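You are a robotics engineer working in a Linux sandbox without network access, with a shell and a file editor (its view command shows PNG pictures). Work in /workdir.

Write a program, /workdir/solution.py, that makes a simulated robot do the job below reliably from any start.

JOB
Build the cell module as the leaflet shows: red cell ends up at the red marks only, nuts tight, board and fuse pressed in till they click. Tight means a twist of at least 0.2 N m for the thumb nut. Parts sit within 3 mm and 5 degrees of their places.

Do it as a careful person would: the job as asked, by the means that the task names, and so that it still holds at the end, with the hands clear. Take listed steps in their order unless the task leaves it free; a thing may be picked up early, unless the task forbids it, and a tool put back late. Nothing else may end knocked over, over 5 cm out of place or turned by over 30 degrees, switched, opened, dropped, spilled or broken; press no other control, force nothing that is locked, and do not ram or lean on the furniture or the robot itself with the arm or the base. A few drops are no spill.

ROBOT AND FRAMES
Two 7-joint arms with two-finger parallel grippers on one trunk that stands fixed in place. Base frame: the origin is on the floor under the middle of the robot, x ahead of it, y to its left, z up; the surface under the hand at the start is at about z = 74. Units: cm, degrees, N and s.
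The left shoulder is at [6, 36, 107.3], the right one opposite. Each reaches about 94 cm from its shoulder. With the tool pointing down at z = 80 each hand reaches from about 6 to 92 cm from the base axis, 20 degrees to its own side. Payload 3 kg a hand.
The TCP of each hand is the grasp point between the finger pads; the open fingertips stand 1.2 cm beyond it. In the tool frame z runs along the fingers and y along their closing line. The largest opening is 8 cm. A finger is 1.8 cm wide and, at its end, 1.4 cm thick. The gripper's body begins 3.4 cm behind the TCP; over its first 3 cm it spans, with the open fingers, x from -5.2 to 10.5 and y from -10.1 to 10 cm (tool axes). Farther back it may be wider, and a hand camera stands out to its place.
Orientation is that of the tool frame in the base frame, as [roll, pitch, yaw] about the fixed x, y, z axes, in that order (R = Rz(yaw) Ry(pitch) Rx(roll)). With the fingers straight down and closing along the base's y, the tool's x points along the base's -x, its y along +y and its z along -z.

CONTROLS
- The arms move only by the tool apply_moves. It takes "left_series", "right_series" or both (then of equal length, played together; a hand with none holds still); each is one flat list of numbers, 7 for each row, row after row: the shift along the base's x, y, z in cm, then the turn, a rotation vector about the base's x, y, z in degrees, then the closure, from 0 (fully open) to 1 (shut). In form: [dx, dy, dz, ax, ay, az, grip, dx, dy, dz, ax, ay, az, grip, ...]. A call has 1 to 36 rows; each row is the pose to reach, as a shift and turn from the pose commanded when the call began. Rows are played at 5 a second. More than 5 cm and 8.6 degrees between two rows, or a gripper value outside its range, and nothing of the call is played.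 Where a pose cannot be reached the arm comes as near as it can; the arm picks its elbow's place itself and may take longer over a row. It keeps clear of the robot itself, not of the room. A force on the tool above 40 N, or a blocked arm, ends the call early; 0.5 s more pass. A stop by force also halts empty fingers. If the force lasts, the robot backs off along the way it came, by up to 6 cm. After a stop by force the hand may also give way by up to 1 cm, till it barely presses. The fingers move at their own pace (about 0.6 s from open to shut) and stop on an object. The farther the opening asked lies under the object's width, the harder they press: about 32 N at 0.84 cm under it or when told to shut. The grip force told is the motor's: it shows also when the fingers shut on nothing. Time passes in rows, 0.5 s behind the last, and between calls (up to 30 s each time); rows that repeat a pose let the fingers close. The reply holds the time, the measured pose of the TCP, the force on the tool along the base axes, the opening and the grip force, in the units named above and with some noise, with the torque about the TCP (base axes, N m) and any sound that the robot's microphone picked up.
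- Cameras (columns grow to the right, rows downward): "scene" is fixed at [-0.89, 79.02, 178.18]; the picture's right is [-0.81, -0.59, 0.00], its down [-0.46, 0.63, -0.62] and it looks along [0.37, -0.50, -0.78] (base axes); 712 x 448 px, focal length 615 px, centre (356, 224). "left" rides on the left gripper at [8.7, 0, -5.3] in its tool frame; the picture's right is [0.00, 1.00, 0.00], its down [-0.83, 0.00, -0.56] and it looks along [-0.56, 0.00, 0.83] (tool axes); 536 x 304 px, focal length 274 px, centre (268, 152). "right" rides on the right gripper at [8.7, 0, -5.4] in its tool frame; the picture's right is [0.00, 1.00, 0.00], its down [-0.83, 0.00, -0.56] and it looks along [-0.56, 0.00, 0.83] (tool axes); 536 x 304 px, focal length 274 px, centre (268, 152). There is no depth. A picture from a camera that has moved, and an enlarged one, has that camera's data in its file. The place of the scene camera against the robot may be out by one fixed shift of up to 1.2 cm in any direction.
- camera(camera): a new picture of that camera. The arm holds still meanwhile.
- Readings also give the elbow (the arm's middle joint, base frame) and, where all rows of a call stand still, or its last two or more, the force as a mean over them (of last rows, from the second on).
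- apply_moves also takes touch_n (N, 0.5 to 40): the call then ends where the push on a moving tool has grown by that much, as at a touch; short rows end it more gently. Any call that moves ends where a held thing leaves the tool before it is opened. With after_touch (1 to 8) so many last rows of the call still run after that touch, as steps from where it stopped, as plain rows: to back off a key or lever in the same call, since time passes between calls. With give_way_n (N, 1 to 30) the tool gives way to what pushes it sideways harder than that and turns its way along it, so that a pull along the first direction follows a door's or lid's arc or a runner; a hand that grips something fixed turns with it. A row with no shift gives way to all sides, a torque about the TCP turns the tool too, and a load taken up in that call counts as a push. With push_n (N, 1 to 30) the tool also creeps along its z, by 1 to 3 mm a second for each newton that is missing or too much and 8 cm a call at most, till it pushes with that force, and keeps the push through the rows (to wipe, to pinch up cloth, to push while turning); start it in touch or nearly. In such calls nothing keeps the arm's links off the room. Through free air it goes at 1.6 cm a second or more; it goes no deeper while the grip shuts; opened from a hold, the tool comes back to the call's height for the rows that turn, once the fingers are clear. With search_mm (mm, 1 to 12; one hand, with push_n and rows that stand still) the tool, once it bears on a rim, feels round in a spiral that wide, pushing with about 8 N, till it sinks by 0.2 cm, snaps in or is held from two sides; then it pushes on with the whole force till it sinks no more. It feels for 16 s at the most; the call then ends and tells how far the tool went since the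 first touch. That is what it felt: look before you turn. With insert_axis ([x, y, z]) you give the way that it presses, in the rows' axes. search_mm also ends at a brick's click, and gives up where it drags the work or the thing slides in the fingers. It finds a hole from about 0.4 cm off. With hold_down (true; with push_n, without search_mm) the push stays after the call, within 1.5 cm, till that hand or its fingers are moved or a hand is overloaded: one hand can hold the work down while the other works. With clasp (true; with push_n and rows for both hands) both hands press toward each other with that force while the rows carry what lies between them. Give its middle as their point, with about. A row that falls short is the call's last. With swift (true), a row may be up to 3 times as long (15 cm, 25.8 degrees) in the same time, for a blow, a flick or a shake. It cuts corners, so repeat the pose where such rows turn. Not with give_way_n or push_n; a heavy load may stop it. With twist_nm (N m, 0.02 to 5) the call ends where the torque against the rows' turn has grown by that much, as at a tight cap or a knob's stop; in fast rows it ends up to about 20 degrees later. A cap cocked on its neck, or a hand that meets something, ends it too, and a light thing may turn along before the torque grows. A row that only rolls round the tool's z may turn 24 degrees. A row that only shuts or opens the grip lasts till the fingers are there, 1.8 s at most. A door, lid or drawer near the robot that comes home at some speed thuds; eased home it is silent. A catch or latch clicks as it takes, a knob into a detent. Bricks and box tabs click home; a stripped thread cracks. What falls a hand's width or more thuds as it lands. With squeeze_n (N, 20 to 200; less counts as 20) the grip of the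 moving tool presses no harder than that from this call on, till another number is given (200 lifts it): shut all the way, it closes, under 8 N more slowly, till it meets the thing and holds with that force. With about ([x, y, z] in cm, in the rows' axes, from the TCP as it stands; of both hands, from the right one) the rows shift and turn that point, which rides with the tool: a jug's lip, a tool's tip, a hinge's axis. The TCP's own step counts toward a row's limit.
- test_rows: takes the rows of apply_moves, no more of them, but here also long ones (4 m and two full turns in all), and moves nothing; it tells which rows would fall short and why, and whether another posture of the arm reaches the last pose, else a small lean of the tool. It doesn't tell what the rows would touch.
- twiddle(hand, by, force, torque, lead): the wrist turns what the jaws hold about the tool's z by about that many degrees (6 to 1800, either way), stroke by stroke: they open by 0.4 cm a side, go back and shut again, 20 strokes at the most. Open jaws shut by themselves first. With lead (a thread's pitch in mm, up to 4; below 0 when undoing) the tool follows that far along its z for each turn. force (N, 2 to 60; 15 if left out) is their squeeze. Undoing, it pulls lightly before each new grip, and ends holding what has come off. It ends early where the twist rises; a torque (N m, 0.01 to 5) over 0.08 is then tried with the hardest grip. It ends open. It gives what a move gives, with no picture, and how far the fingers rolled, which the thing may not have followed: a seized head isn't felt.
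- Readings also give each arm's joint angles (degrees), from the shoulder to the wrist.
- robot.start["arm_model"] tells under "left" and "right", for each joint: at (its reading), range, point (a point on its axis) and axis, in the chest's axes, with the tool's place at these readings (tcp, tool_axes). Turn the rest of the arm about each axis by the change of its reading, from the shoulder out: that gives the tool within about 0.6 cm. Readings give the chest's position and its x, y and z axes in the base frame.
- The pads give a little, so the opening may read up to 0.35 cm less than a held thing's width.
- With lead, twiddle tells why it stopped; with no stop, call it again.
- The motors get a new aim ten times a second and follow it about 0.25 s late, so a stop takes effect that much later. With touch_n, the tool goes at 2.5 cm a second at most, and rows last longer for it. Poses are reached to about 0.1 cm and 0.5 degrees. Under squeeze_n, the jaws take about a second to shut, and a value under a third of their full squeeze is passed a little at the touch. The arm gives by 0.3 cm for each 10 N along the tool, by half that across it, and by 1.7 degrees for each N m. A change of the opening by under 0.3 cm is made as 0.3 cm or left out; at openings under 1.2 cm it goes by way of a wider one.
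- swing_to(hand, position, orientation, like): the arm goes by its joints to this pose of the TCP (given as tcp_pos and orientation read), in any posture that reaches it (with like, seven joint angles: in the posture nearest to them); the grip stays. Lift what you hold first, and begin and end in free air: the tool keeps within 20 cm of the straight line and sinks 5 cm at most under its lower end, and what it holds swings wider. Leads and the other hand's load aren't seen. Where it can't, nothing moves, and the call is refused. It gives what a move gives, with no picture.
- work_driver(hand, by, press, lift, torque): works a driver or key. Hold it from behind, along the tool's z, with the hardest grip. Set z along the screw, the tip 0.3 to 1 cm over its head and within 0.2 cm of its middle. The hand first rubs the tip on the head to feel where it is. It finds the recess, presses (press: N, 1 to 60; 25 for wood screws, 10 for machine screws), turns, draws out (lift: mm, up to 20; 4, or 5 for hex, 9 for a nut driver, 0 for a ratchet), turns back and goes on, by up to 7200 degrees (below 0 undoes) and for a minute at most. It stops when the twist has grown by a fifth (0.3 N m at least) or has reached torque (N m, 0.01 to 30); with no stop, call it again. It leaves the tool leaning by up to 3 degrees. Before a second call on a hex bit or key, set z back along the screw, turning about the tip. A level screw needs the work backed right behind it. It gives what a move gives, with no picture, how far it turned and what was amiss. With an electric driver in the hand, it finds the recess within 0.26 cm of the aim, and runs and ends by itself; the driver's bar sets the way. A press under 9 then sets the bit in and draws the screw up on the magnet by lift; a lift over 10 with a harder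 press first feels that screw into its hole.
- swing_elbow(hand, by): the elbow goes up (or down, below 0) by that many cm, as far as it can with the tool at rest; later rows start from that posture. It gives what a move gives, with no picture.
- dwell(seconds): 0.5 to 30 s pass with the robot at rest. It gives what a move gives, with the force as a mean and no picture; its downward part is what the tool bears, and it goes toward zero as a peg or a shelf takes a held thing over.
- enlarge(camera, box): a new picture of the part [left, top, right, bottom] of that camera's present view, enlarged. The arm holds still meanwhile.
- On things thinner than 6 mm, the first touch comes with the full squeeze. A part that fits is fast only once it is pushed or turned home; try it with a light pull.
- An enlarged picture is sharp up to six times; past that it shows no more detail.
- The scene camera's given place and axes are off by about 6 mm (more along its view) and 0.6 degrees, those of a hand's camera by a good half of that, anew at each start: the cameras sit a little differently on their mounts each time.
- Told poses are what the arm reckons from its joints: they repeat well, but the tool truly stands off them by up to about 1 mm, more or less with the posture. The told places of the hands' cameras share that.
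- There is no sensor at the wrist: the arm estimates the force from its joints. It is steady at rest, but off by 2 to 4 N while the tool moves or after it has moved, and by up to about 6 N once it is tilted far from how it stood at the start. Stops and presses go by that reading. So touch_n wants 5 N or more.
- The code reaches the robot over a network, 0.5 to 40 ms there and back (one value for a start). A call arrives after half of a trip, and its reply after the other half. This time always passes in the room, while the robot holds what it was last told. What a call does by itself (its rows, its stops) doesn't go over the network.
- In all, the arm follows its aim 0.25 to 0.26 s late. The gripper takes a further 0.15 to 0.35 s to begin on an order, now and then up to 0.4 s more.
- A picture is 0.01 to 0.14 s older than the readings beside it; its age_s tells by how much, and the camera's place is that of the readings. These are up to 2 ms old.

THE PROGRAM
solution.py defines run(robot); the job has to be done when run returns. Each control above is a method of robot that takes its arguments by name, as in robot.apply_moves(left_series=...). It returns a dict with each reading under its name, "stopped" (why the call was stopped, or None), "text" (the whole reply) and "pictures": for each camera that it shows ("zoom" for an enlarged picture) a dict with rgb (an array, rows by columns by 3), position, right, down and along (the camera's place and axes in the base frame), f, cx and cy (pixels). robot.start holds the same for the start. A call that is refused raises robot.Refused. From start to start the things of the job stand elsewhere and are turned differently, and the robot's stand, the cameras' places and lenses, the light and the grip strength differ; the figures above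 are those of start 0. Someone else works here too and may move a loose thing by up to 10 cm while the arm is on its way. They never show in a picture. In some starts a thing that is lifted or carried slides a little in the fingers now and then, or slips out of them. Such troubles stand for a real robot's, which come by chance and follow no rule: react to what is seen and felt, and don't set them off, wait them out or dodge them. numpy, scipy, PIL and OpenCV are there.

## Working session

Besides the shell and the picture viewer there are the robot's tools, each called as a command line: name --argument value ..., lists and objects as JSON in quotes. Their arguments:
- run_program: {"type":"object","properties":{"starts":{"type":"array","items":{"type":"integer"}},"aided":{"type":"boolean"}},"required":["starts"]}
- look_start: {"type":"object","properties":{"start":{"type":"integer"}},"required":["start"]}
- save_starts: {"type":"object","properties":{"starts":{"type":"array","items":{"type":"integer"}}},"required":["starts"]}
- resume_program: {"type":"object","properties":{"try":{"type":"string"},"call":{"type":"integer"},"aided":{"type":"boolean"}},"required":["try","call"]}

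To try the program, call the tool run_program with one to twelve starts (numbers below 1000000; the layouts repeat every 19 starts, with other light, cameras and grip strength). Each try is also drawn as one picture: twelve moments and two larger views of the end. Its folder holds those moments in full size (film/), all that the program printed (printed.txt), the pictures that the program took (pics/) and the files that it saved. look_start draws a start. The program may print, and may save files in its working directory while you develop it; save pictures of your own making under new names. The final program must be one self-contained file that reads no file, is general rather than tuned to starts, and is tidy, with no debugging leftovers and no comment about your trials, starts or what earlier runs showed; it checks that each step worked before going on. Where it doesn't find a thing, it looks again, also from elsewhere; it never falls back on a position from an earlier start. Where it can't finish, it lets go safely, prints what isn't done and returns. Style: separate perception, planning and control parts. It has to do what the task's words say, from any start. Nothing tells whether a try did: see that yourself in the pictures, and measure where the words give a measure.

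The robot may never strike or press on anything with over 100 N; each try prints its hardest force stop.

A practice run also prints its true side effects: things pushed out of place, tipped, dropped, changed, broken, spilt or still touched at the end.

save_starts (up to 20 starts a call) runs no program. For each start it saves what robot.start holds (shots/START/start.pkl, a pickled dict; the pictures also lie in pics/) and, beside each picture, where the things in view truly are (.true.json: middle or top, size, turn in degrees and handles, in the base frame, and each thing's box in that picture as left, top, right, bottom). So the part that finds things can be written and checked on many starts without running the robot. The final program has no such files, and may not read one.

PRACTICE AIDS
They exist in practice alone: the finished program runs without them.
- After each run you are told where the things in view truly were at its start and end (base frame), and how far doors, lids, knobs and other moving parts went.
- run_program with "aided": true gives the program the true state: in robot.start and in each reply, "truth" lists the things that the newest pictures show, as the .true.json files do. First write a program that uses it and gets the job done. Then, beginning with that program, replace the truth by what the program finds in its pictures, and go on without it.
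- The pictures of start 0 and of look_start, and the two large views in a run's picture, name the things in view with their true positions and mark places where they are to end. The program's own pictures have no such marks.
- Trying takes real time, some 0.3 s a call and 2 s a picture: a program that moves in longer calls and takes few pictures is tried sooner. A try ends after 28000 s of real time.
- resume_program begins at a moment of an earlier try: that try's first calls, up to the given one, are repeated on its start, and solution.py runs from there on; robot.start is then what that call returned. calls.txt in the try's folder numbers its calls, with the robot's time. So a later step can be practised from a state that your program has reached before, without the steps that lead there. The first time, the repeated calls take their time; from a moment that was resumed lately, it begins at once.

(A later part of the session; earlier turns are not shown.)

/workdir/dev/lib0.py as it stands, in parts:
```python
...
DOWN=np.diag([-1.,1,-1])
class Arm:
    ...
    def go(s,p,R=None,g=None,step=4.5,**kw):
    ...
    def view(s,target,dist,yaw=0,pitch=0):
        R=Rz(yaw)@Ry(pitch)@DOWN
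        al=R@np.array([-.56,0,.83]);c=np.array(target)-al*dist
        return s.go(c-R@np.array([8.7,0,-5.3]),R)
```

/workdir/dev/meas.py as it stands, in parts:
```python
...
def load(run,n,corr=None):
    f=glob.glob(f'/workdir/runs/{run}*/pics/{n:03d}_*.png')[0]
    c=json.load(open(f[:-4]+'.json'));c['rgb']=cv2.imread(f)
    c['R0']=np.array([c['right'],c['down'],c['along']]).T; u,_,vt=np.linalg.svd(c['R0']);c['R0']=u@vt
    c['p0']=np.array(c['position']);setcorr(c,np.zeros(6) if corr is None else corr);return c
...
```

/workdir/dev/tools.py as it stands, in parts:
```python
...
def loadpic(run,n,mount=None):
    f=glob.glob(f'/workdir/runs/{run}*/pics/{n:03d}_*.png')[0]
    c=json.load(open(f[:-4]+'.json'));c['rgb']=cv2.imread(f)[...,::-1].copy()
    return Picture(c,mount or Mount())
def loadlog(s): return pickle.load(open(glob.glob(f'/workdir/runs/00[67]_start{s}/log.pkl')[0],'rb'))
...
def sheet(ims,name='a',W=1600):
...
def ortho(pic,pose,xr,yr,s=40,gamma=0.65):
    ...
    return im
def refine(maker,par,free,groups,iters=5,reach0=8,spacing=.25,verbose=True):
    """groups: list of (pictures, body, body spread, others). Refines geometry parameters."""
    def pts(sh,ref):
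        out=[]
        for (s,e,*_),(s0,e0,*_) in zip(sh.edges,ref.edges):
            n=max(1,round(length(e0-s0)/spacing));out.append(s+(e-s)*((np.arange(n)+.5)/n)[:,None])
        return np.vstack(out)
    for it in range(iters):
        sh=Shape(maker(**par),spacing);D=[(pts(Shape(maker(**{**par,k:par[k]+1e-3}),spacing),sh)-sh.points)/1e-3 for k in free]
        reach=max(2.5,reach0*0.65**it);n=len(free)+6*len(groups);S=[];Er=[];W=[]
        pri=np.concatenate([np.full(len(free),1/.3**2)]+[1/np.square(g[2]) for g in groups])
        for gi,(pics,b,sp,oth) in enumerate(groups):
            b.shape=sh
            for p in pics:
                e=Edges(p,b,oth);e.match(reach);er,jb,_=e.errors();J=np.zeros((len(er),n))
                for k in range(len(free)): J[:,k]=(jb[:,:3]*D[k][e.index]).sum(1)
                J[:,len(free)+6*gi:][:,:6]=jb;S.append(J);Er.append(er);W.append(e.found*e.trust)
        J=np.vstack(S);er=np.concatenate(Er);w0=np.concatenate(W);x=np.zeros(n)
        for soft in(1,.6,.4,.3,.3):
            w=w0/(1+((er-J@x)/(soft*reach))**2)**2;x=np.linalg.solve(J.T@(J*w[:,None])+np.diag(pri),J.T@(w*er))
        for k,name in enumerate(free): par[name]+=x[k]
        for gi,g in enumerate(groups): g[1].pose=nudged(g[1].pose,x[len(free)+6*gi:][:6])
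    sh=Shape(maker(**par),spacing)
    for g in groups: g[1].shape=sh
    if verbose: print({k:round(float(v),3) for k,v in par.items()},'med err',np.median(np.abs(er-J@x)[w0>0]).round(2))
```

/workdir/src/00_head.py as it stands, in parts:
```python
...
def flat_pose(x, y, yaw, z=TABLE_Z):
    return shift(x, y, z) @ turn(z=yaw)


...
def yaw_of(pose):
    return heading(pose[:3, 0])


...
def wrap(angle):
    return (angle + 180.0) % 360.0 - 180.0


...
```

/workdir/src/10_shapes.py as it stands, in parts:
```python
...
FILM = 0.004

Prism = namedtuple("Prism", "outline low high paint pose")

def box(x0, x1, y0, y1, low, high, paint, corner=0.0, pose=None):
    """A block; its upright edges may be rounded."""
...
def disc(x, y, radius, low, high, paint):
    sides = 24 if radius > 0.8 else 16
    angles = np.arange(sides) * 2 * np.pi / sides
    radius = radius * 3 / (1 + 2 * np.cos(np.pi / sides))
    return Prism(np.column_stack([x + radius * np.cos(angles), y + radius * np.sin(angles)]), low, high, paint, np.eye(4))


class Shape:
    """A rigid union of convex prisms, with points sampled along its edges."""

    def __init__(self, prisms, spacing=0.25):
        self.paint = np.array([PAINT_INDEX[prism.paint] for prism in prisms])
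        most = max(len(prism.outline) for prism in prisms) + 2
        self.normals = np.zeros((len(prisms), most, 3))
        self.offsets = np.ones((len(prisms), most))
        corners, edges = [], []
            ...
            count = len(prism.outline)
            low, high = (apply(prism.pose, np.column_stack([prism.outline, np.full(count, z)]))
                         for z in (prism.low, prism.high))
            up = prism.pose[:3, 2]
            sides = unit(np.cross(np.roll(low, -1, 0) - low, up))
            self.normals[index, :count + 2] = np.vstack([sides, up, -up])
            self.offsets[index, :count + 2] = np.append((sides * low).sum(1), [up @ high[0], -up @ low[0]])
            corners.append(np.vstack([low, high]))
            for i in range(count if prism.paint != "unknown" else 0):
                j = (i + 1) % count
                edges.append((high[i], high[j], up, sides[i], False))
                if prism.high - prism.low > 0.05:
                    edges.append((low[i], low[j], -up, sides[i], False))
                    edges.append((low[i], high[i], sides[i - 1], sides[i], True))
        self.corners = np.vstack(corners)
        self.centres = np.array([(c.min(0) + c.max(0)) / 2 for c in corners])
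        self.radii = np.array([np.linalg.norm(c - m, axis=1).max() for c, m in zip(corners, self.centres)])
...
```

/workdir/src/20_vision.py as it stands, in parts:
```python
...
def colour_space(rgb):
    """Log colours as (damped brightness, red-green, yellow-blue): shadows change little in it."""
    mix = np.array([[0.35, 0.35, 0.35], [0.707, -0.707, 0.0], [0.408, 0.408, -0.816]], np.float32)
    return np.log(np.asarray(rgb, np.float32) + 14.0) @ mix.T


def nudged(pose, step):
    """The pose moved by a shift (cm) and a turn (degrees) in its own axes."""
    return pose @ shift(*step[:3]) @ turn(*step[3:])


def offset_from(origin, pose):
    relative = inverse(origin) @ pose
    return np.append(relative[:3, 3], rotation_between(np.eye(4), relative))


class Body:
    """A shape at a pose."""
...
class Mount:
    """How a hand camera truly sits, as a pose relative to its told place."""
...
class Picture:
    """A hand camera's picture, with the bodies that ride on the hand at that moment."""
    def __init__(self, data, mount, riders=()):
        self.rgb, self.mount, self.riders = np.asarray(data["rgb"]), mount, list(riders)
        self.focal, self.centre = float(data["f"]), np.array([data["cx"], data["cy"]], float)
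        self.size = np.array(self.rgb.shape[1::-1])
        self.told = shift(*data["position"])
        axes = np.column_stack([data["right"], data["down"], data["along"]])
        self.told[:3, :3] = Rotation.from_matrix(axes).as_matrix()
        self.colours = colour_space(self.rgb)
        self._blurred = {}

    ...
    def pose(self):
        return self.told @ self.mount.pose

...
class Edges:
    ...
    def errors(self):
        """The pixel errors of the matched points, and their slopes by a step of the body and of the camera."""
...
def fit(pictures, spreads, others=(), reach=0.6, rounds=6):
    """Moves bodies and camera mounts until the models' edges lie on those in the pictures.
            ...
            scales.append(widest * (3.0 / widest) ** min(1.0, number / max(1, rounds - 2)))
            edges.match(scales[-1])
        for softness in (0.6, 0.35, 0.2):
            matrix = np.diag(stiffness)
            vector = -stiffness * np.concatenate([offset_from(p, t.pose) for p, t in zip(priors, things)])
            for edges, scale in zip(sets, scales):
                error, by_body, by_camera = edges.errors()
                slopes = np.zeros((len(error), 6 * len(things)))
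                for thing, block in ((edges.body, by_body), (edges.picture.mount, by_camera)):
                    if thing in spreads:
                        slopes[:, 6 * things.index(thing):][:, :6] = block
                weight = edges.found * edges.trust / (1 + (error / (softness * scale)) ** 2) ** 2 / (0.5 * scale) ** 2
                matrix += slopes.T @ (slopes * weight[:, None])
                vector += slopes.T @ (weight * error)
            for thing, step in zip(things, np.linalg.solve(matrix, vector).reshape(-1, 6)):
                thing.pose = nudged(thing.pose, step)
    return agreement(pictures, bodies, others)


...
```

View /workdir/v/a.png

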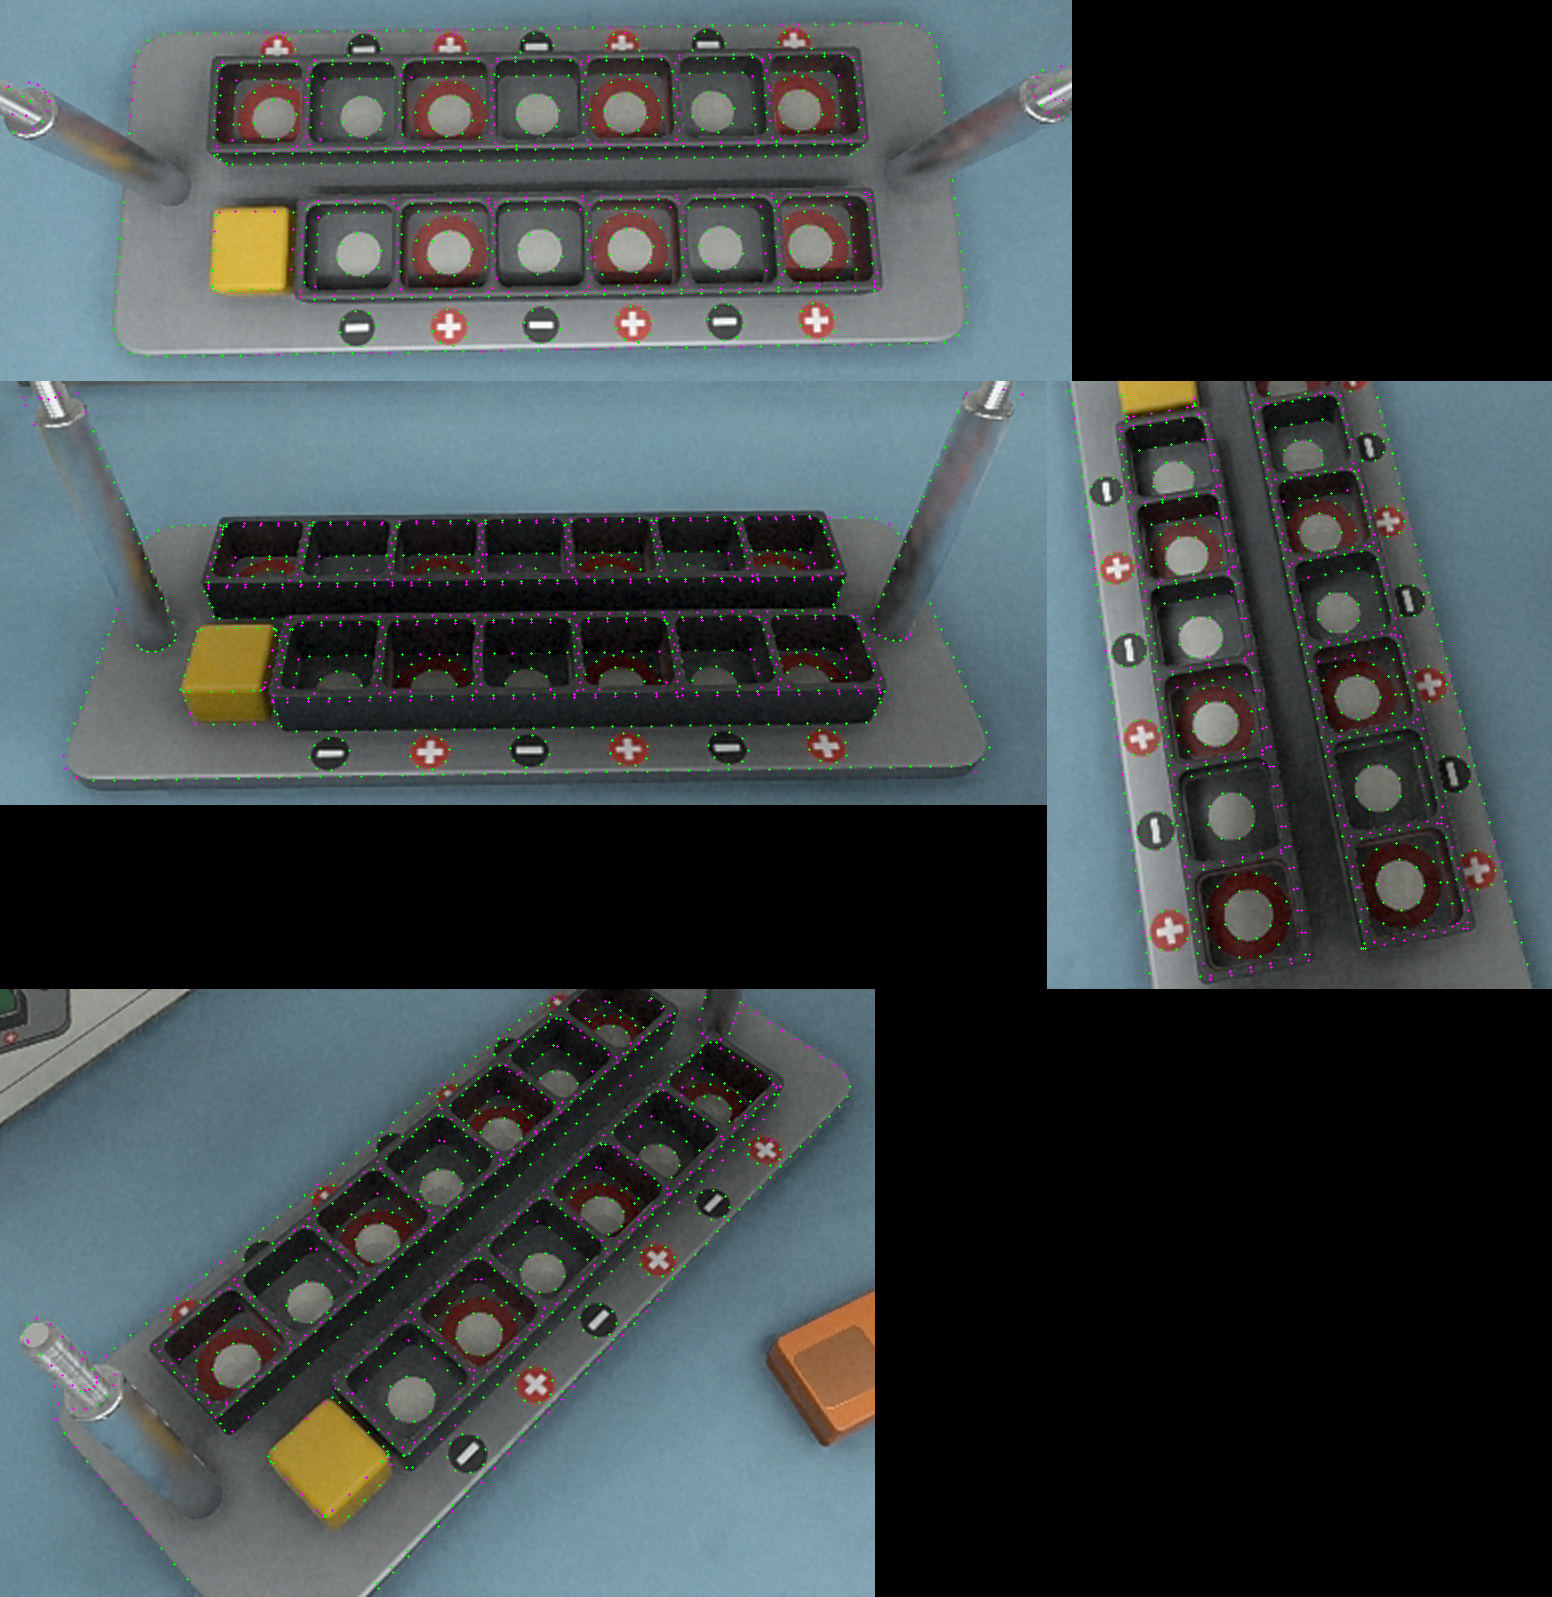

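```bash
cd /workdir; python3 - <<'E'
import re
s=open('src/10_shapes.py').read()
s=s.replace('Prism = namedtuple("Prism", "outline low high paint pose")','Prism = namedtuple("Prism", "outline low high paint pose sharp", defaults=[True])')
s=s.replace('class Shape:','''def blunt(*prisms):
    """Prisms that hide what lies behind them, but whose own edges are too faint to fit to."""
    return [prism._replace(sharp=False) for prism in prisms]


class Shape:''')
s=s.replace('range(count if prism.paint != "unknown" else 0)','range(count if prism.sharp and prism.paint != "unknown" else 0)')
open('src/10_shapes.py','w').write(s)
s=open('dev/tools.py').read()
s=s.replace("reach=max(2.5,reach0*0.65**it);n=len(free)+6*len(groups)","mts=list({id(p.mount):p.mount for g in groups for p in g[0]}.values()) if mounts else [];reach=max(2.5,reach0*0.65**it);n=len(free)+6*len(groups)+6*len(mts)")
s=s.replace("for g in groups])\n        for gi","for g in groups]+[1/np.square([.5]*3+[.5]*3) for m in mts])\n        for gi")
s=s.replace("er,jb,_=e.errors();J=","er,jb,jc=e.errors();J=")
s=s.replace("J[:,len(free)+6*gi:][:,:6]=jb;","if mts: J[:,len(free)+6*len(groups)+6*mts.index(p.mount):][:,:6]=jc\n                J[:,len(free)+6*gi:][:,:6]=jb;")
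s=s.replace("        for k,name in enumerate(free)","        for k,m in enumerate(mts): m.pose=nudged(m.pose,x[len(free)+6*len(groups)+6*k:][:6])\n        for k,name in enumerate(free)")
s=s.replace("verbose=True):","verbose=True,mounts=False):")
open('dev/tools.py','w').write(s)
E
cat > dev/m_base.py <<'E'
exec(open('/workdir/dev/tools.py').read())
def base(pz=.6,pitch=2.5,row=1.97,my=3.97,mr=.49,dr=.62,rr=1.03,wz=1.95,inn=1.15,out=1.35,dz=.62,kh=1.03,kz=1.95,sx=10.3,sr=.52,sz=8.55,tr=.3,tz=10.7,L=11.6,W=4.6,cr=.85,kx=7.5):
    P=[box(-L,L,-W,W,0,pz,'plate',cr),box(kx-kh,kx+kh,row-kh,row+kh,pz,kz,'yellow',.12)]
    for s,n in((-1,7),(1,6)):
        y=s*row;x0=-3*pitch-out;x1=(n-4)*pitch+out
        P+=blunt(box(x0,x1,y-out,y-inn,pz,wz,'unknown'),box(x0,x1,y+inn,y+out,pz,wz,'unknown'),box(x0,x0+out-inn,y-inn,y+inn,pz,wz,'unknown'),box(x1-out+inn,x1,y-inn,y+inn,pz,wz,'unknown'))
        for i in range(n):
            x=(i-3)*pitch
            if i<n-1:P+=blunt(box(x+inn,x+pitch-inn,y-inn,y+inn,pz,wz,'unknown'))
            P+=[disc(x,y,dr,dz-FILM,dz+FILM,'silver'),disc(x,s*my,mr,pz,pz+FILM,'black' if i%2 else 'red')]
            if i%2==0:P+=blunt(disc(x,y,rr,dz-FILM,dz,'red'))
        P+=blunt(disc(s*sx,0,sr,pz,sz,'unknown'),disc(s*sx,0,tr,sz,tz,'unknown'))
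    return P
import inspect
par={k:v.default for k,v in inspect.signature(base).parameters.items()}
sh=Shape(base(**par));groups=[]
for s in range(0,19):
    log,tr=loadlog(s);b=tr[0]
    for side in('right','left'):
        m=Mount();pics=[Picture(c,m) for t,sd,c,_ in log if t=='b' and sd==side]
        B=Body(sh,flat_pose(*b['centre'][:2],b['yaw']));t0=time.time()
        sc=fit(pics,{B:[.5,.5,.1,.1,.1,1],m:[.25,.25,.6]+[.35]*3},reach=.5,rounds=8)
        groups.append((pics,B,[.5,.5,.5,.1,.1,1],[],m,s,side,b))
refine(base,par,'pz pitch row my mr dr dz kh kz kx L W cr'.split(),[g[:4] for g in groups[:24]],iters=5,reach0=3,mounts=True)
sh=Shape(base(**par))
for pics,B,sp,_,m,s,side,b in groups:
    B.shape=sh
    sc=fit(pics,{B:[.5,.5,.5,.1,.1,1],m:[.25,.25,.6]+[.35]*3},reach=.1,rounds=4)
    res=[]
    for p in pics:
        B2=Body(sh,B.pose.copy());fit([p],{B2:[.3,.3,.3,.01,.01,.5]},reach=.1,rounds=3);res.append(offset_from(B.pose,B2.pose))
    res=np.array(res)
    print(s,side[0],round(sc,2),(B.position-[*b['centre'][:2],74]).round(2),offset_from(np.eye(4),m.pose).round(2),'view scatter',np.abs(res).max(0)[[0,1,2,5]])
E
time python3 dev/m_base.py
```

```text
{'pz': 0.471, 'pitch': 2.481, 'row': 1.956, 'my': 3.95, 'mr': 0.491, 'dr': 0.622, 'rr': 1.03, 'wz': 1.95, 'inn': 1.15, 'out': 1.35, 'dz': 0.543, 'kh': 1.022, 'kz': 1.88, 'sx': 10.3, 'sr': 0.52, 'sz': 8.55, 'tr': 0.3, 'tz': 10.7, 'L': 11.614, 'W': 4.647, 'cr': 1.017, 'kx': 7.482} med err 0.34
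0 r 0.89 [ 0.   -0.    0.23] [-0.12 -0.    0.67 -0.62  0.33  0.31] view scatter [0.014 0.031 0.06  0.143]
0 l 0.89 [-0.17  0.04  0.15] [ 0.15  0.01 -0.18  0.32  0.14 -0.19] view scatter [0.023 0.038 0.076 0.142]
1 r 0.89 [ 0.1   0.   -0.03] [ 0.04 -0.29  0.6  -0.71 -0.1   0.31] view scatter [0.027 0.061 0.083 0.202]
1 l 0.91 [-0.14 -0.11  0.31] [ 0.12 -0.32  0.08 -0.1  -0.08 -0.26] view scatter [0.01  0.03  0.055 0.136]
2 r 0.94 [-0.04 -0.17  0.12] [-0.12 -0.09 -0.36 -0.12  0.07  0.14] view scatter [0.007 0.02  0.046 0.054]
2 l 0.94 [ 0.07 -0.04  0.32] [-0.19 -0.26 -0.12  0.22 -0.   -0.14] view scatter [0.017 0.024 0.05  0.04 ]
3 r 0.93 [-0.01 -0.17  0.12] [-0.12 -0.04 -0.06 -0.45 -0.39  0.6 ] view scatter [0.027 0.018 0.049 0.065]
3 l 0.92 [0.17 0.14 0.25] [-0.09 -0.01 -1.21 -0.13  0.06  0.28] view scatter [0.021 0.035 0.101 0.07 ]
4 r 0.91 [-0.06 -0.05  0.16] [0.12 0.2  0.65 0.16 0.24 0.11] view scatter [0.017 0.013 0.029 0.083]
4 l 0.92 [ 0.16 -0.    0.08] [ 0.18 -0.31 -0.2  -0.47 -0.56 -0.26] view scatter [0.012 0.014 0.059 0.144]
5 r 0.88 [ 0.04 -0.11  0.36] [ 0.07 -0.16  0.32 -0.37  0.01  0.04] view scatter [0.012 0.036 0.137 0.145]
5 l 0.91 [-0.05  0.13  0.32] [ 0.08 -0.21  0.42  0.27 -0.3   0.09] view scatter [0.026 0.019 0.036 0.131]
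6 r 0.91 [-0.03 -0.24  0.08] [-0.13  0.17 -1.02 -0.12  0.37 -0.55] view scatter [0.086 0.013 0.104 0.057]
6 l 0.86 [0.16 0.06 0.22] [-0.   -0.37  0.78 -0.4  -0.22 -0.41] view scatter [0.037 0.069 0.054 0.198]
7 r 0.94 [0.01 0.14 0.22] [ 0.3   0.01 -0.47 -0.08  0.17 -0.39] view scatter [0.018 0.017 0.082 0.081]
7 l 0.95 [-0.08 -0.05  0.26] [ 0.14  0.22 -0.67 -0.12 -0.42 -0.67] view scatter [0.023 0.027 0.047 0.094]
8 r 0.94 [-0.07 -0.06  0.15] [ 0.15  0.27 -0.31  0.15  0.07  1.05] view scatter [0.023 0.025 0.053 0.042]
8 l 0.87 [ 0.02 -0.05  0.18] [-0.1  -0.02  0.32  0.41  0.02 -0.54] view scatter [0.072 0.047 0.072 0.075]
9 r 0.88 [0.06 0.15 0.17] [ 0.06 -0.41  0.01 -0.38 -0.18 -0.59] view scatter [0.035 0.04  0.092 0.133]
9 l 0.92 [-0.17  0.11  0.1 ] [ 0.16  0.28 -0.25  0.17  0.04  0.09] view scatter [0.012 0.029 0.053 0.083]
10 r 0.92 [-0.   -0.02  0.18] [ 0.35  0.24 -0.2   0.06  0.18  0.11] view scatter [0.018 0.028 0.058 0.026]
10 l 0.88 [ 0.05 -0.29  0.13] [-0.21 -0.23  0.18  0.31 -0.16 -1.03] view scatter [0.031 0.023 0.018 0.121]
11 r 0.89 [-0.07  0.11  0.05] [-0.19 -0.09  0.24 -0.22 -0.2   0.98] view scatter [0.015 0.034 0.065 0.06 ]
11 l 0.94 [-0.18 -0.21  0.27] [-0.18 -0.1  -0.49  0.22 -0.08 -0.83] view scatter [0.015 0.015 0.025 0.057]
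12 r 0.91 [-0.05 -0.02  0.04] [-0.21 -0.23 -0.28  0.1   0.11  0.31] view scatter [0.035 0.038 0.095 0.098]
12 l 0.87 [ 0.09 -0.05  0.3 ] [ 0.29  0.05  0.35  0.08  0.02 -0.08] view scatter [0.033 0.017 0.081 0.058]
13 r 0.88 [ 0.11 -0.01  0.06] [-0.14 -0.43 -0.22 -0.24  0.11  0.02] view scatter [0.07  0.045 0.114 0.087]
13 l 0.88 [-0.    0.08  0.32] [ 0.11 -0.33 -0.26  0.23  0.01  0.43] view scatter [0.043 0.025 0.057 0.024]
14 r 0.91 [ 0.   -0.06  0.24] [-0.2  -0.04 -0.16 -0.09 -0.39  0.03] view scatter [0.032 0.021 0.038 0.11 ]
14 l 0.93 [0.05 0.08 0.33] [ 0.04  0.2  -0.13 -0.22 -0.16  0.14] view scatter [0.035 0.033 0.077 0.133]
15 r 0.89 [-0.05  0.1   0.28] [ 0.3   0.36 -0.03  0.46 -0.08  0.36] view scatter [0.051 0.022 0.053 0.181]
15 l 0.9 [-0.03 -0.1   0.2 ] [ 0.06  0.15 -0.16  0.17 -0.21  0.08] view scatter [0.013 0.049 0.043 0.181]
16 r 0.94 [0.04 0.07 0.15] [-0.03  0.18  0.95 -0.36 -0.51 -0.1 ] view scatter [0.005 0.02  0.034 0.046]
16 l 0.85 [-0.25 -0.05  0.24] [-0.13 -0.09 -0.13  0.11 -0.36 -0.05] view scatter [0.054 0.036 0.11  0.176]
17 r 0.91 [-0.07 -0.08  0.03] [-0.25 -0.17 -0.24 -0.02  0.28 -0.18] view scatter [0.03  0.025 0.042 0.115]
17 l 0.93 [ 0.18 -0.19  0.24] [-0.05 -0.09  0.32  0.13 -0.19 -0.1 ] view scatter [0.02  0.023 0.066 0.126]
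18 r 0.91 [0.03 0.22 0.2 ] [ 0.26 -0.08 -0.06 -0.26 -0.13  0.37] view scatter [0.047 0.018 0.069 0.111]
18 l 0.9 [-0.16  0.02  0.28] [-0.06 -0.4   0.17 -0.08  0.12 -0.37] view scatter [0.012 0.039 0.057 0.116]
real	0m20.229s
user	0m23.128s
sys	0m1.351s
```

```bash
cd /workdir; python3 - <<'E'
s=open('src/20_vision.py').read()
s=s.replace('''        self.colours = colour_space(self.rgb)
''','''        self.wobble = Mount()
        self.colours = colour_space(self.rgb)
''')
s=s.replace("return self.told @ self.mount.pose","return self.told @ self.mount.pose @ self.wobble.pose")
s=s.replace('''                for thing, block in ((edges.body, by_body), (edges.picture.mount, by_camera)):
                    if thing in spreads:
                        slopes[:, 6 * things.index(thing):][:, :6] = block
''','''                for thing in (edges.body, edges.picture.mount, edges.picture.wobble):
                    if thing in spreads:
                        slopes[:, 6 * things.index(thing):][:, :6] = by_body if thing is edges.body else by_camera
''')
open('src/20_vision.py','w').write(s)
E
cat > src/12_parts.py <<'E'

PITCH, ROW_Y, POCKET_FLOOR, POCKET_RIM = 2.48, 1.955, 0.6, 2.0
STUD_X, SHOULDER_Z, STUD_TOP = 10.25, 8.6, 10.8
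CELL_LENGTH, CELL_RADIUS = 7.0, 1.05

Pocket = namedtuple("Pocket", "x y red_up")
POCKETS = [Pocket((place - 3) * PITCH, y, place % 2 == 0) for y, count in ((-ROW_Y, 7), (ROW_Y, 6)) for place in range(count)]


def base_shape():
    """The base: x runs toward the end with the yellow key, and the key is on the short row's side."""
    prisms = [box(-11.61, 11.61, -4.64, 4.64, 0.0, POCKET_FLOOR, "plate", corner=1.0),
              box(6.44, 8.48, 0.935, 2.975, POCKET_FLOOR, 2.0, "yellow", corner=0.12)]
    inner, outer = 1.14, 1.36
    for pocket in POCKETS:
        x, y = pocket.x, pocket.y
        prisms += [disc(x, y, 0.62, 0.66, 0.67, "silver"),
                   disc(x, np.sign(y) * 3.95, 0.49, POCKET_FLOOR, POCKET_FLOOR + FILM, "red" if pocket.red_up else "black")]
        prisms += blunt(box(x + inner, x + outer, y - inner, y + inner, POCKET_FLOOR, POCKET_RIM, "unknown"))
        if pocket.red_up:
            prisms += blunt(disc(x, y, 1.03, 0.64, 0.65, "red"))
    for y, last in ((-ROW_Y, 3 * PITCH), (ROW_Y, 2 * PITCH)):
        first = -3 * PITCH
        prisms += [box(first - outer, last + outer, y - outer, y - inner, POCKET_FLOOR, POCKET_RIM, "unknown"),
                   box(first - outer, last + outer, y + inner, y + outer, POCKET_FLOOR, POCKET_RIM, "unknown"),
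                   box(first - outer, first - inner, y - inner, y + inner, POCKET_FLOOR, POCKET_RIM, "unknown")]
    for x in (-STUD_X, STUD_X):
        prisms += [disc(x, 0, 0.53, POCKET_FLOOR, SHOULDER_Z, "unknown"), disc(x, 0, 0.32, SHOULDER_Z, STUD_TOP, "unknown")]
    return Shape(prisms)


BASE = base_shape()
E
cat >> dev/tools.py <<'E'
def calib(s,side,extra=(),verbose=True):
    log,tr=loadlog(s);b=tr[0];m=Mount()
    pics=[Picture(c,m) for t,sd,c,_ in log if sd==side]
    for p in extra: p.mount=m
    pics+=list(extra)
    B=Body(BASE,flat_pose(*b['centre'][:2],b['yaw']))
    sp={B:[.5,.5,.1,.05,.05,1],m:[.2,.2,.5]+[.3]*3}
    fit(pics,sp,reach=.6,rounds=6)
    sc=fit(pics,{**sp,**{p.wobble:[.025]*3+[.05]*3 for p in pics}},reach=.1,rounds=3)
    if verbose: print(s,side,round(sc,2),B.position-[*b['centre'][:2],74],round(wrap(yaw_of(B.pose)-b['yaw']),2),offset_from(np.eye(4),m.pose))
    return m,B
E
cat > dev/m2.py <<'E'
exec(open('/workdir/dev/tools.py').read())
for s in (8,10,11): calib(s,'right');calib(s,'left')
m,B=calib(1,'right',[loadpic('004',n) for n in (8,10,12,15,17)])
pickle.dump(m.pose,open('/workdir/dev/m1r.pkl','wb'))
P=lambda n:loadpic('004',n,m)
bar=flat_pose(58.5,-27.6,-91,74.8)
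sheet([ortho(P(21),bar,(-12,12),(-3.5,3.5),60),ortho(P(23),bar,(-12,12),(-3.5,5),60),ortho(P(26),bar,(-12,12),(-4.5,3.5),60)])
E
python3 dev/m2.py
```

```text
8 right 0.88 [-0.055 -0.063  0.082] -0.26 [ 0.051  0.232 -0.362  0.035  0.274  0.232]
8 left 0.84 [ 0.039 -0.044  0.13 ] -0.21 [-0.12  -0.032  0.246  0.336  0.061 -0.089]
10 right 0.86 [ 0.007 -0.03   0.082] 0.59 [ 0.294  0.158 -0.211 -0.112  0.296 -0.319]
10 left 0.84 [ 0.058 -0.28   0.038] 0.32 [-0.213 -0.294  0.152  0.158 -0.156 -0.225]
11 right 0.83 [-0.054  0.1    0.02 ] 0.42 [-0.202 -0.116  0.166 -0.346 -0.19   0.318]
11 left 0.88 [-0.17  -0.209  0.196] 0.2 [-0.162 -0.176 -0.525  0.045 -0.128 -0.305]
1 right 0.89 [ 0.103 -0.001  0.04 ] 0.12 [ 0.007 -0.119  0.421 -0.508 -0.059 -0.023]
```

View /workdir/v/a.png

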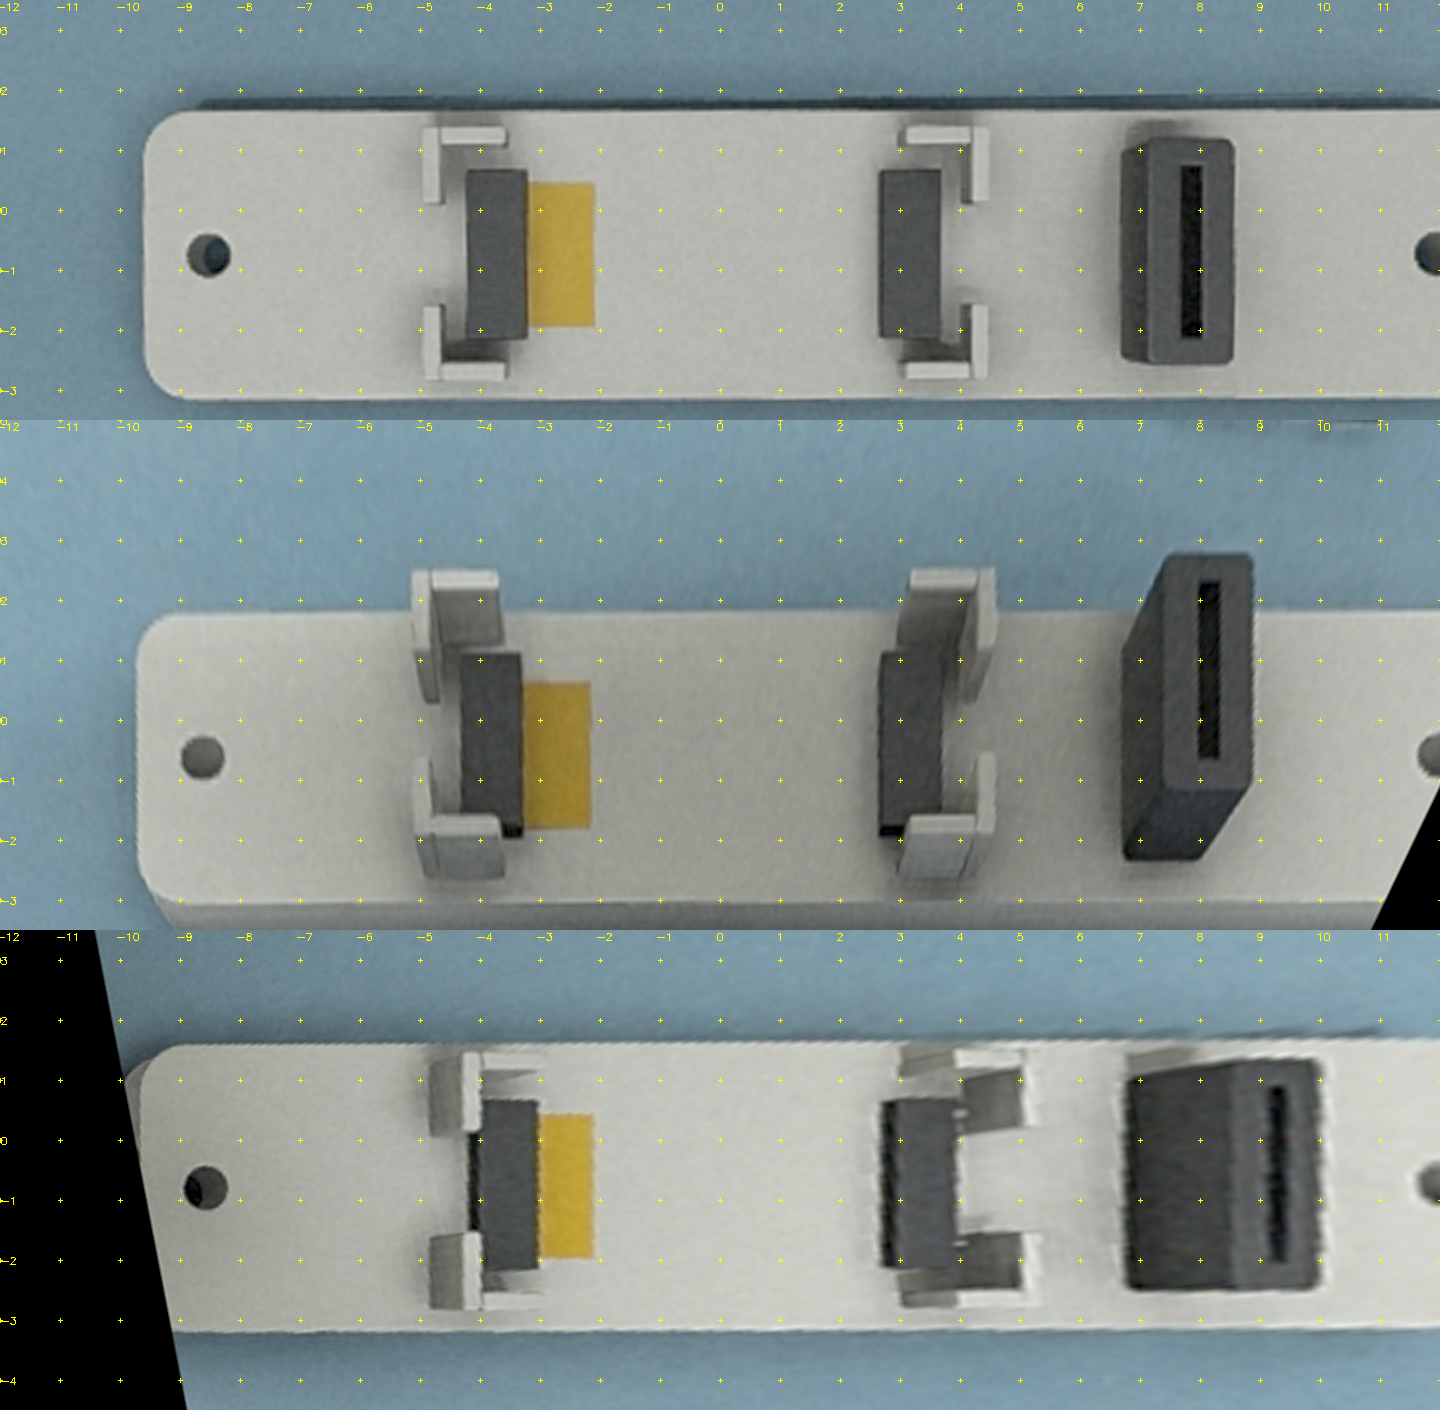

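```bash
cd /workdir; cat > dev/m2.py <<'E'
exec(open('/workdir/dev/tools.py').read())
m=Mount();m.pose=pickle.load(open('/workdir/dev/m1r.pkl','rb'))
P=lambda n:loadpic('004',n,m)
bd=flat_pose(72.6,-26.8,9,74.16);st=flat_pose(67.3,-37.5,0,74.3)
ims=[ortho(P(n),bd,(-5.5,5.5),(-3,3.5),48,.5) for n in (31,33,35)]+[ortho(P(n),st,(-3.5,5.5),(-6,3),58,.45) for n in (31,33,23)]
sheet(ims)
E
python3 dev/m2.py
```

```text
(no output)
```

View /workdir/v/a.png

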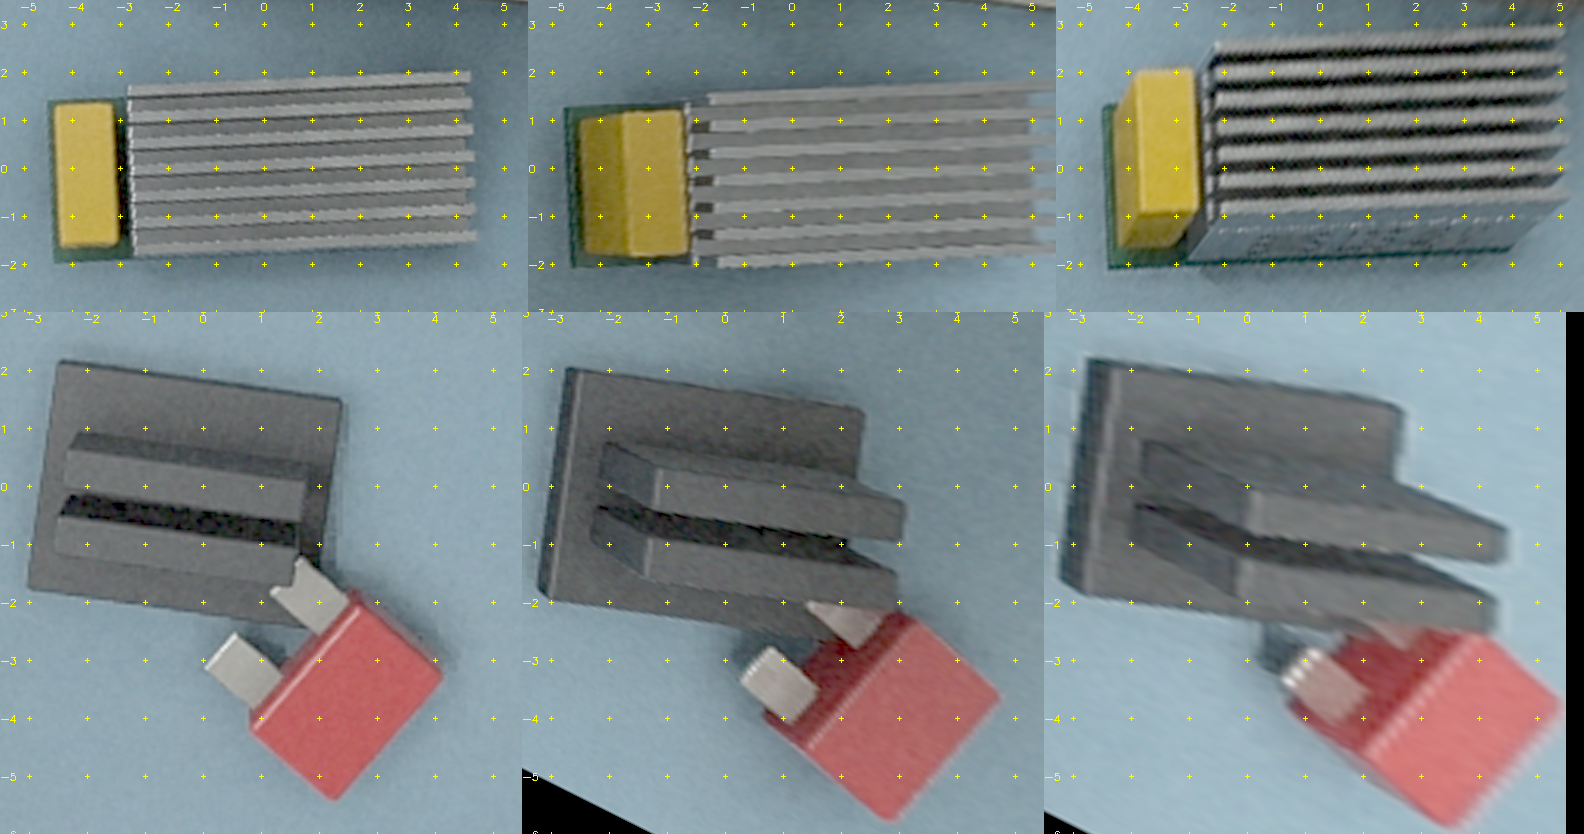

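```bash
cd /workdir; cat dev/lib0.py > solution.py; cat >> solution.py <<'E'
def run(robot):
    L=Arm(robot,'left');R=Arm(robot,'right');log=[]
    def shot(A,tag,P,dist,yaw,pitch,k):
        A.view(P,dist,yaw,pitch)
        c=robot.enlarge(camera=A.side,box=[268-268/k,152-152/k,268+268/k,152+152/k])['pictures']['zoom'];log.append((tag,A.side,c))
    L.go([40,40,112]);R.go([50,-30,105])
    for tag,P,k,views in(('fuse',[73.2,-33.9,74.5],4.5,((0,25),(0,-15),(50,-5),(-50,0))),('stand',[65.4,-33.9,74.8],4,((0,25),(0,-15),(60,-10),(-50,0))),
        ('board',[63.2,-18.2,74.7],3,((0,25),(0,-15),(70,-10),(-30,0))),('bar',[56.6,-29.3,75],1.6,((0,25),(0,-15),(80,0),(-60,0))),
        ('short',[48.2,-24.2,75],2,((0,25),(0,-15),(80,0),(-60,0))),('long',[40.9,-29.5,75],1.8,((0,25),(30,-5),(80,0),(-60,0)))):
        for yaw,pitch in views: shot(R,tag,P,21,yaw,pitch,k)
    R.go([45,-30,110],DOWN)
    for tag,P,k,d,views in(('nut',[50.2,7.9,74.6],4,21,((0,25),(0,-10),(-70,-10))),('tray',[53.6,23.9,75],1.5,30,((0,25),(0,-10),(-70,-10))),
        ('cell',[49.2,42.8,78],2.8,21,((0,25),(0,-15),(-70,-15))),('leaf',[72,0,86],1,50,((0,-15),(-60,-15),(-85,-20)))):
        for yaw,pitch in views: shot(L,tag,P,d,yaw,pitch,k)
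    pickle.dump(log,open('log.pkl','wb'))
E
```

```text
(no output)
```

run_program --starts '[13]' --aided true

```text
start 13: the program ran to its end; ended at 95 s after 75 calls; force stops 0; side effects: none; picture: runs/008_start13/film.png
truly, at the start (base frame, cm): battery base middle [53.3, -3.6, 79.4], turned 2.0 degrees; battery cell middle [49.2, 42.8, 77.5], turned -23.0 degrees; battery cell middle [46.1, 21.9, 77.9], turned 137.0 degrees; battery cell middle [61.1, 21.9, 77.9], turned -176.0 degrees; battery cell middle [51.1, 25.9, 77.9], turned -129.0 degrees; battery cell middle [40.7, 39.8, 77.5], turned 31.0 degrees; battery cell middle [56.1, 17.9, 77.9], turned -35.0 degrees; battery cell middle [51.1, 17.9, 77.9], turned 12.0 degrees; battery cell middle [60.9, 42.0, 77.5], turned -121.0 degrees; battery cell middle [46.1, 17.9, 77.9], turned 106.0 degrees; battery cell middle [67.2, 28.7, 77.5], turned -24.0 degrees; battery cell middle [51.1, 21.9, 77.9], turned -160.0 degrees; battery cell middle [46.1, 25.9, 77.9], turned -113.0 degrees; battery cell middle [56.1, 29.9, 77.9], turned -66.0 degrees; long contact strip middle [40.9, -29.5, 74.7], turned 79.0 degrees; short contact strip middle [48.2, -24.2, 74.7], turned -89.0 degrees
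truly, at the end (base frame, cm): battery base middle [53.3, -3.6, 79.4], turned 2.0 degrees; battery cell middle [49.2, 42.8, 77.5], turned -23.0 degrees; battery cell middle [46.1, 21.9, 77.9], turned 137.0 degrees; battery cell middle [61.1, 21.9, 77.9], turned -176.0 degrees; battery cell middle [51.1, 25.9, 77.9], turned -129.0 degrees; battery cell middle [40.7, 39.8, 77.5], turned 31.0 degrees; battery cell middle [56.1, 17.9, 77.9], turned -35.0 degrees; battery cell middle [51.1, 17.9, 77.9], turned 12.0 degrees; battery cell middle [60.9, 42.0, 77.5], turned -121.0 degrees; battery cell middle [46.1, 17.9, 77.9], turned 106.0 degrees; battery cell middle [67.2, 28.7, 77.5], turned -24.0 degrees; battery cell middle [51.1, 21.9, 77.9], turned -160.0 degrees; battery cell middle [46.1, 25.9, 77.9], turned -113.0 degrees; battery cell middle [56.1, 29.9, 77.9], turned -66.0 degrees; long contact strip middle [40.9, -29.5, 74.7], turned 79.0 degrees; short contact strip middle [48.2, -24.2, 74.7], turned -89.0 degrees
STOP stopped in row 8 (right hand): the arm was blocked; the commanded pose is now the measured one
```

```bash
cd /workdir
python3 - <<'E'
exec(open('/workdir/dev/tools.py').read())
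log=pickle.load(open('/workdir/runs/008_start13/log.pkl','rb'))
g=lambda t,i:[c for tt,s,c in log if tt==t][i]['rgb'][::-1,::-1,::-1]
sheet([g('fuse',1),g('long',1),g('nut',1),g('tray',1),g('cell',1),g('cell',0),g('leaf',0),g('leaf',1),g('leaf',2)],W=1700)
E
```

```text
(no output)
```

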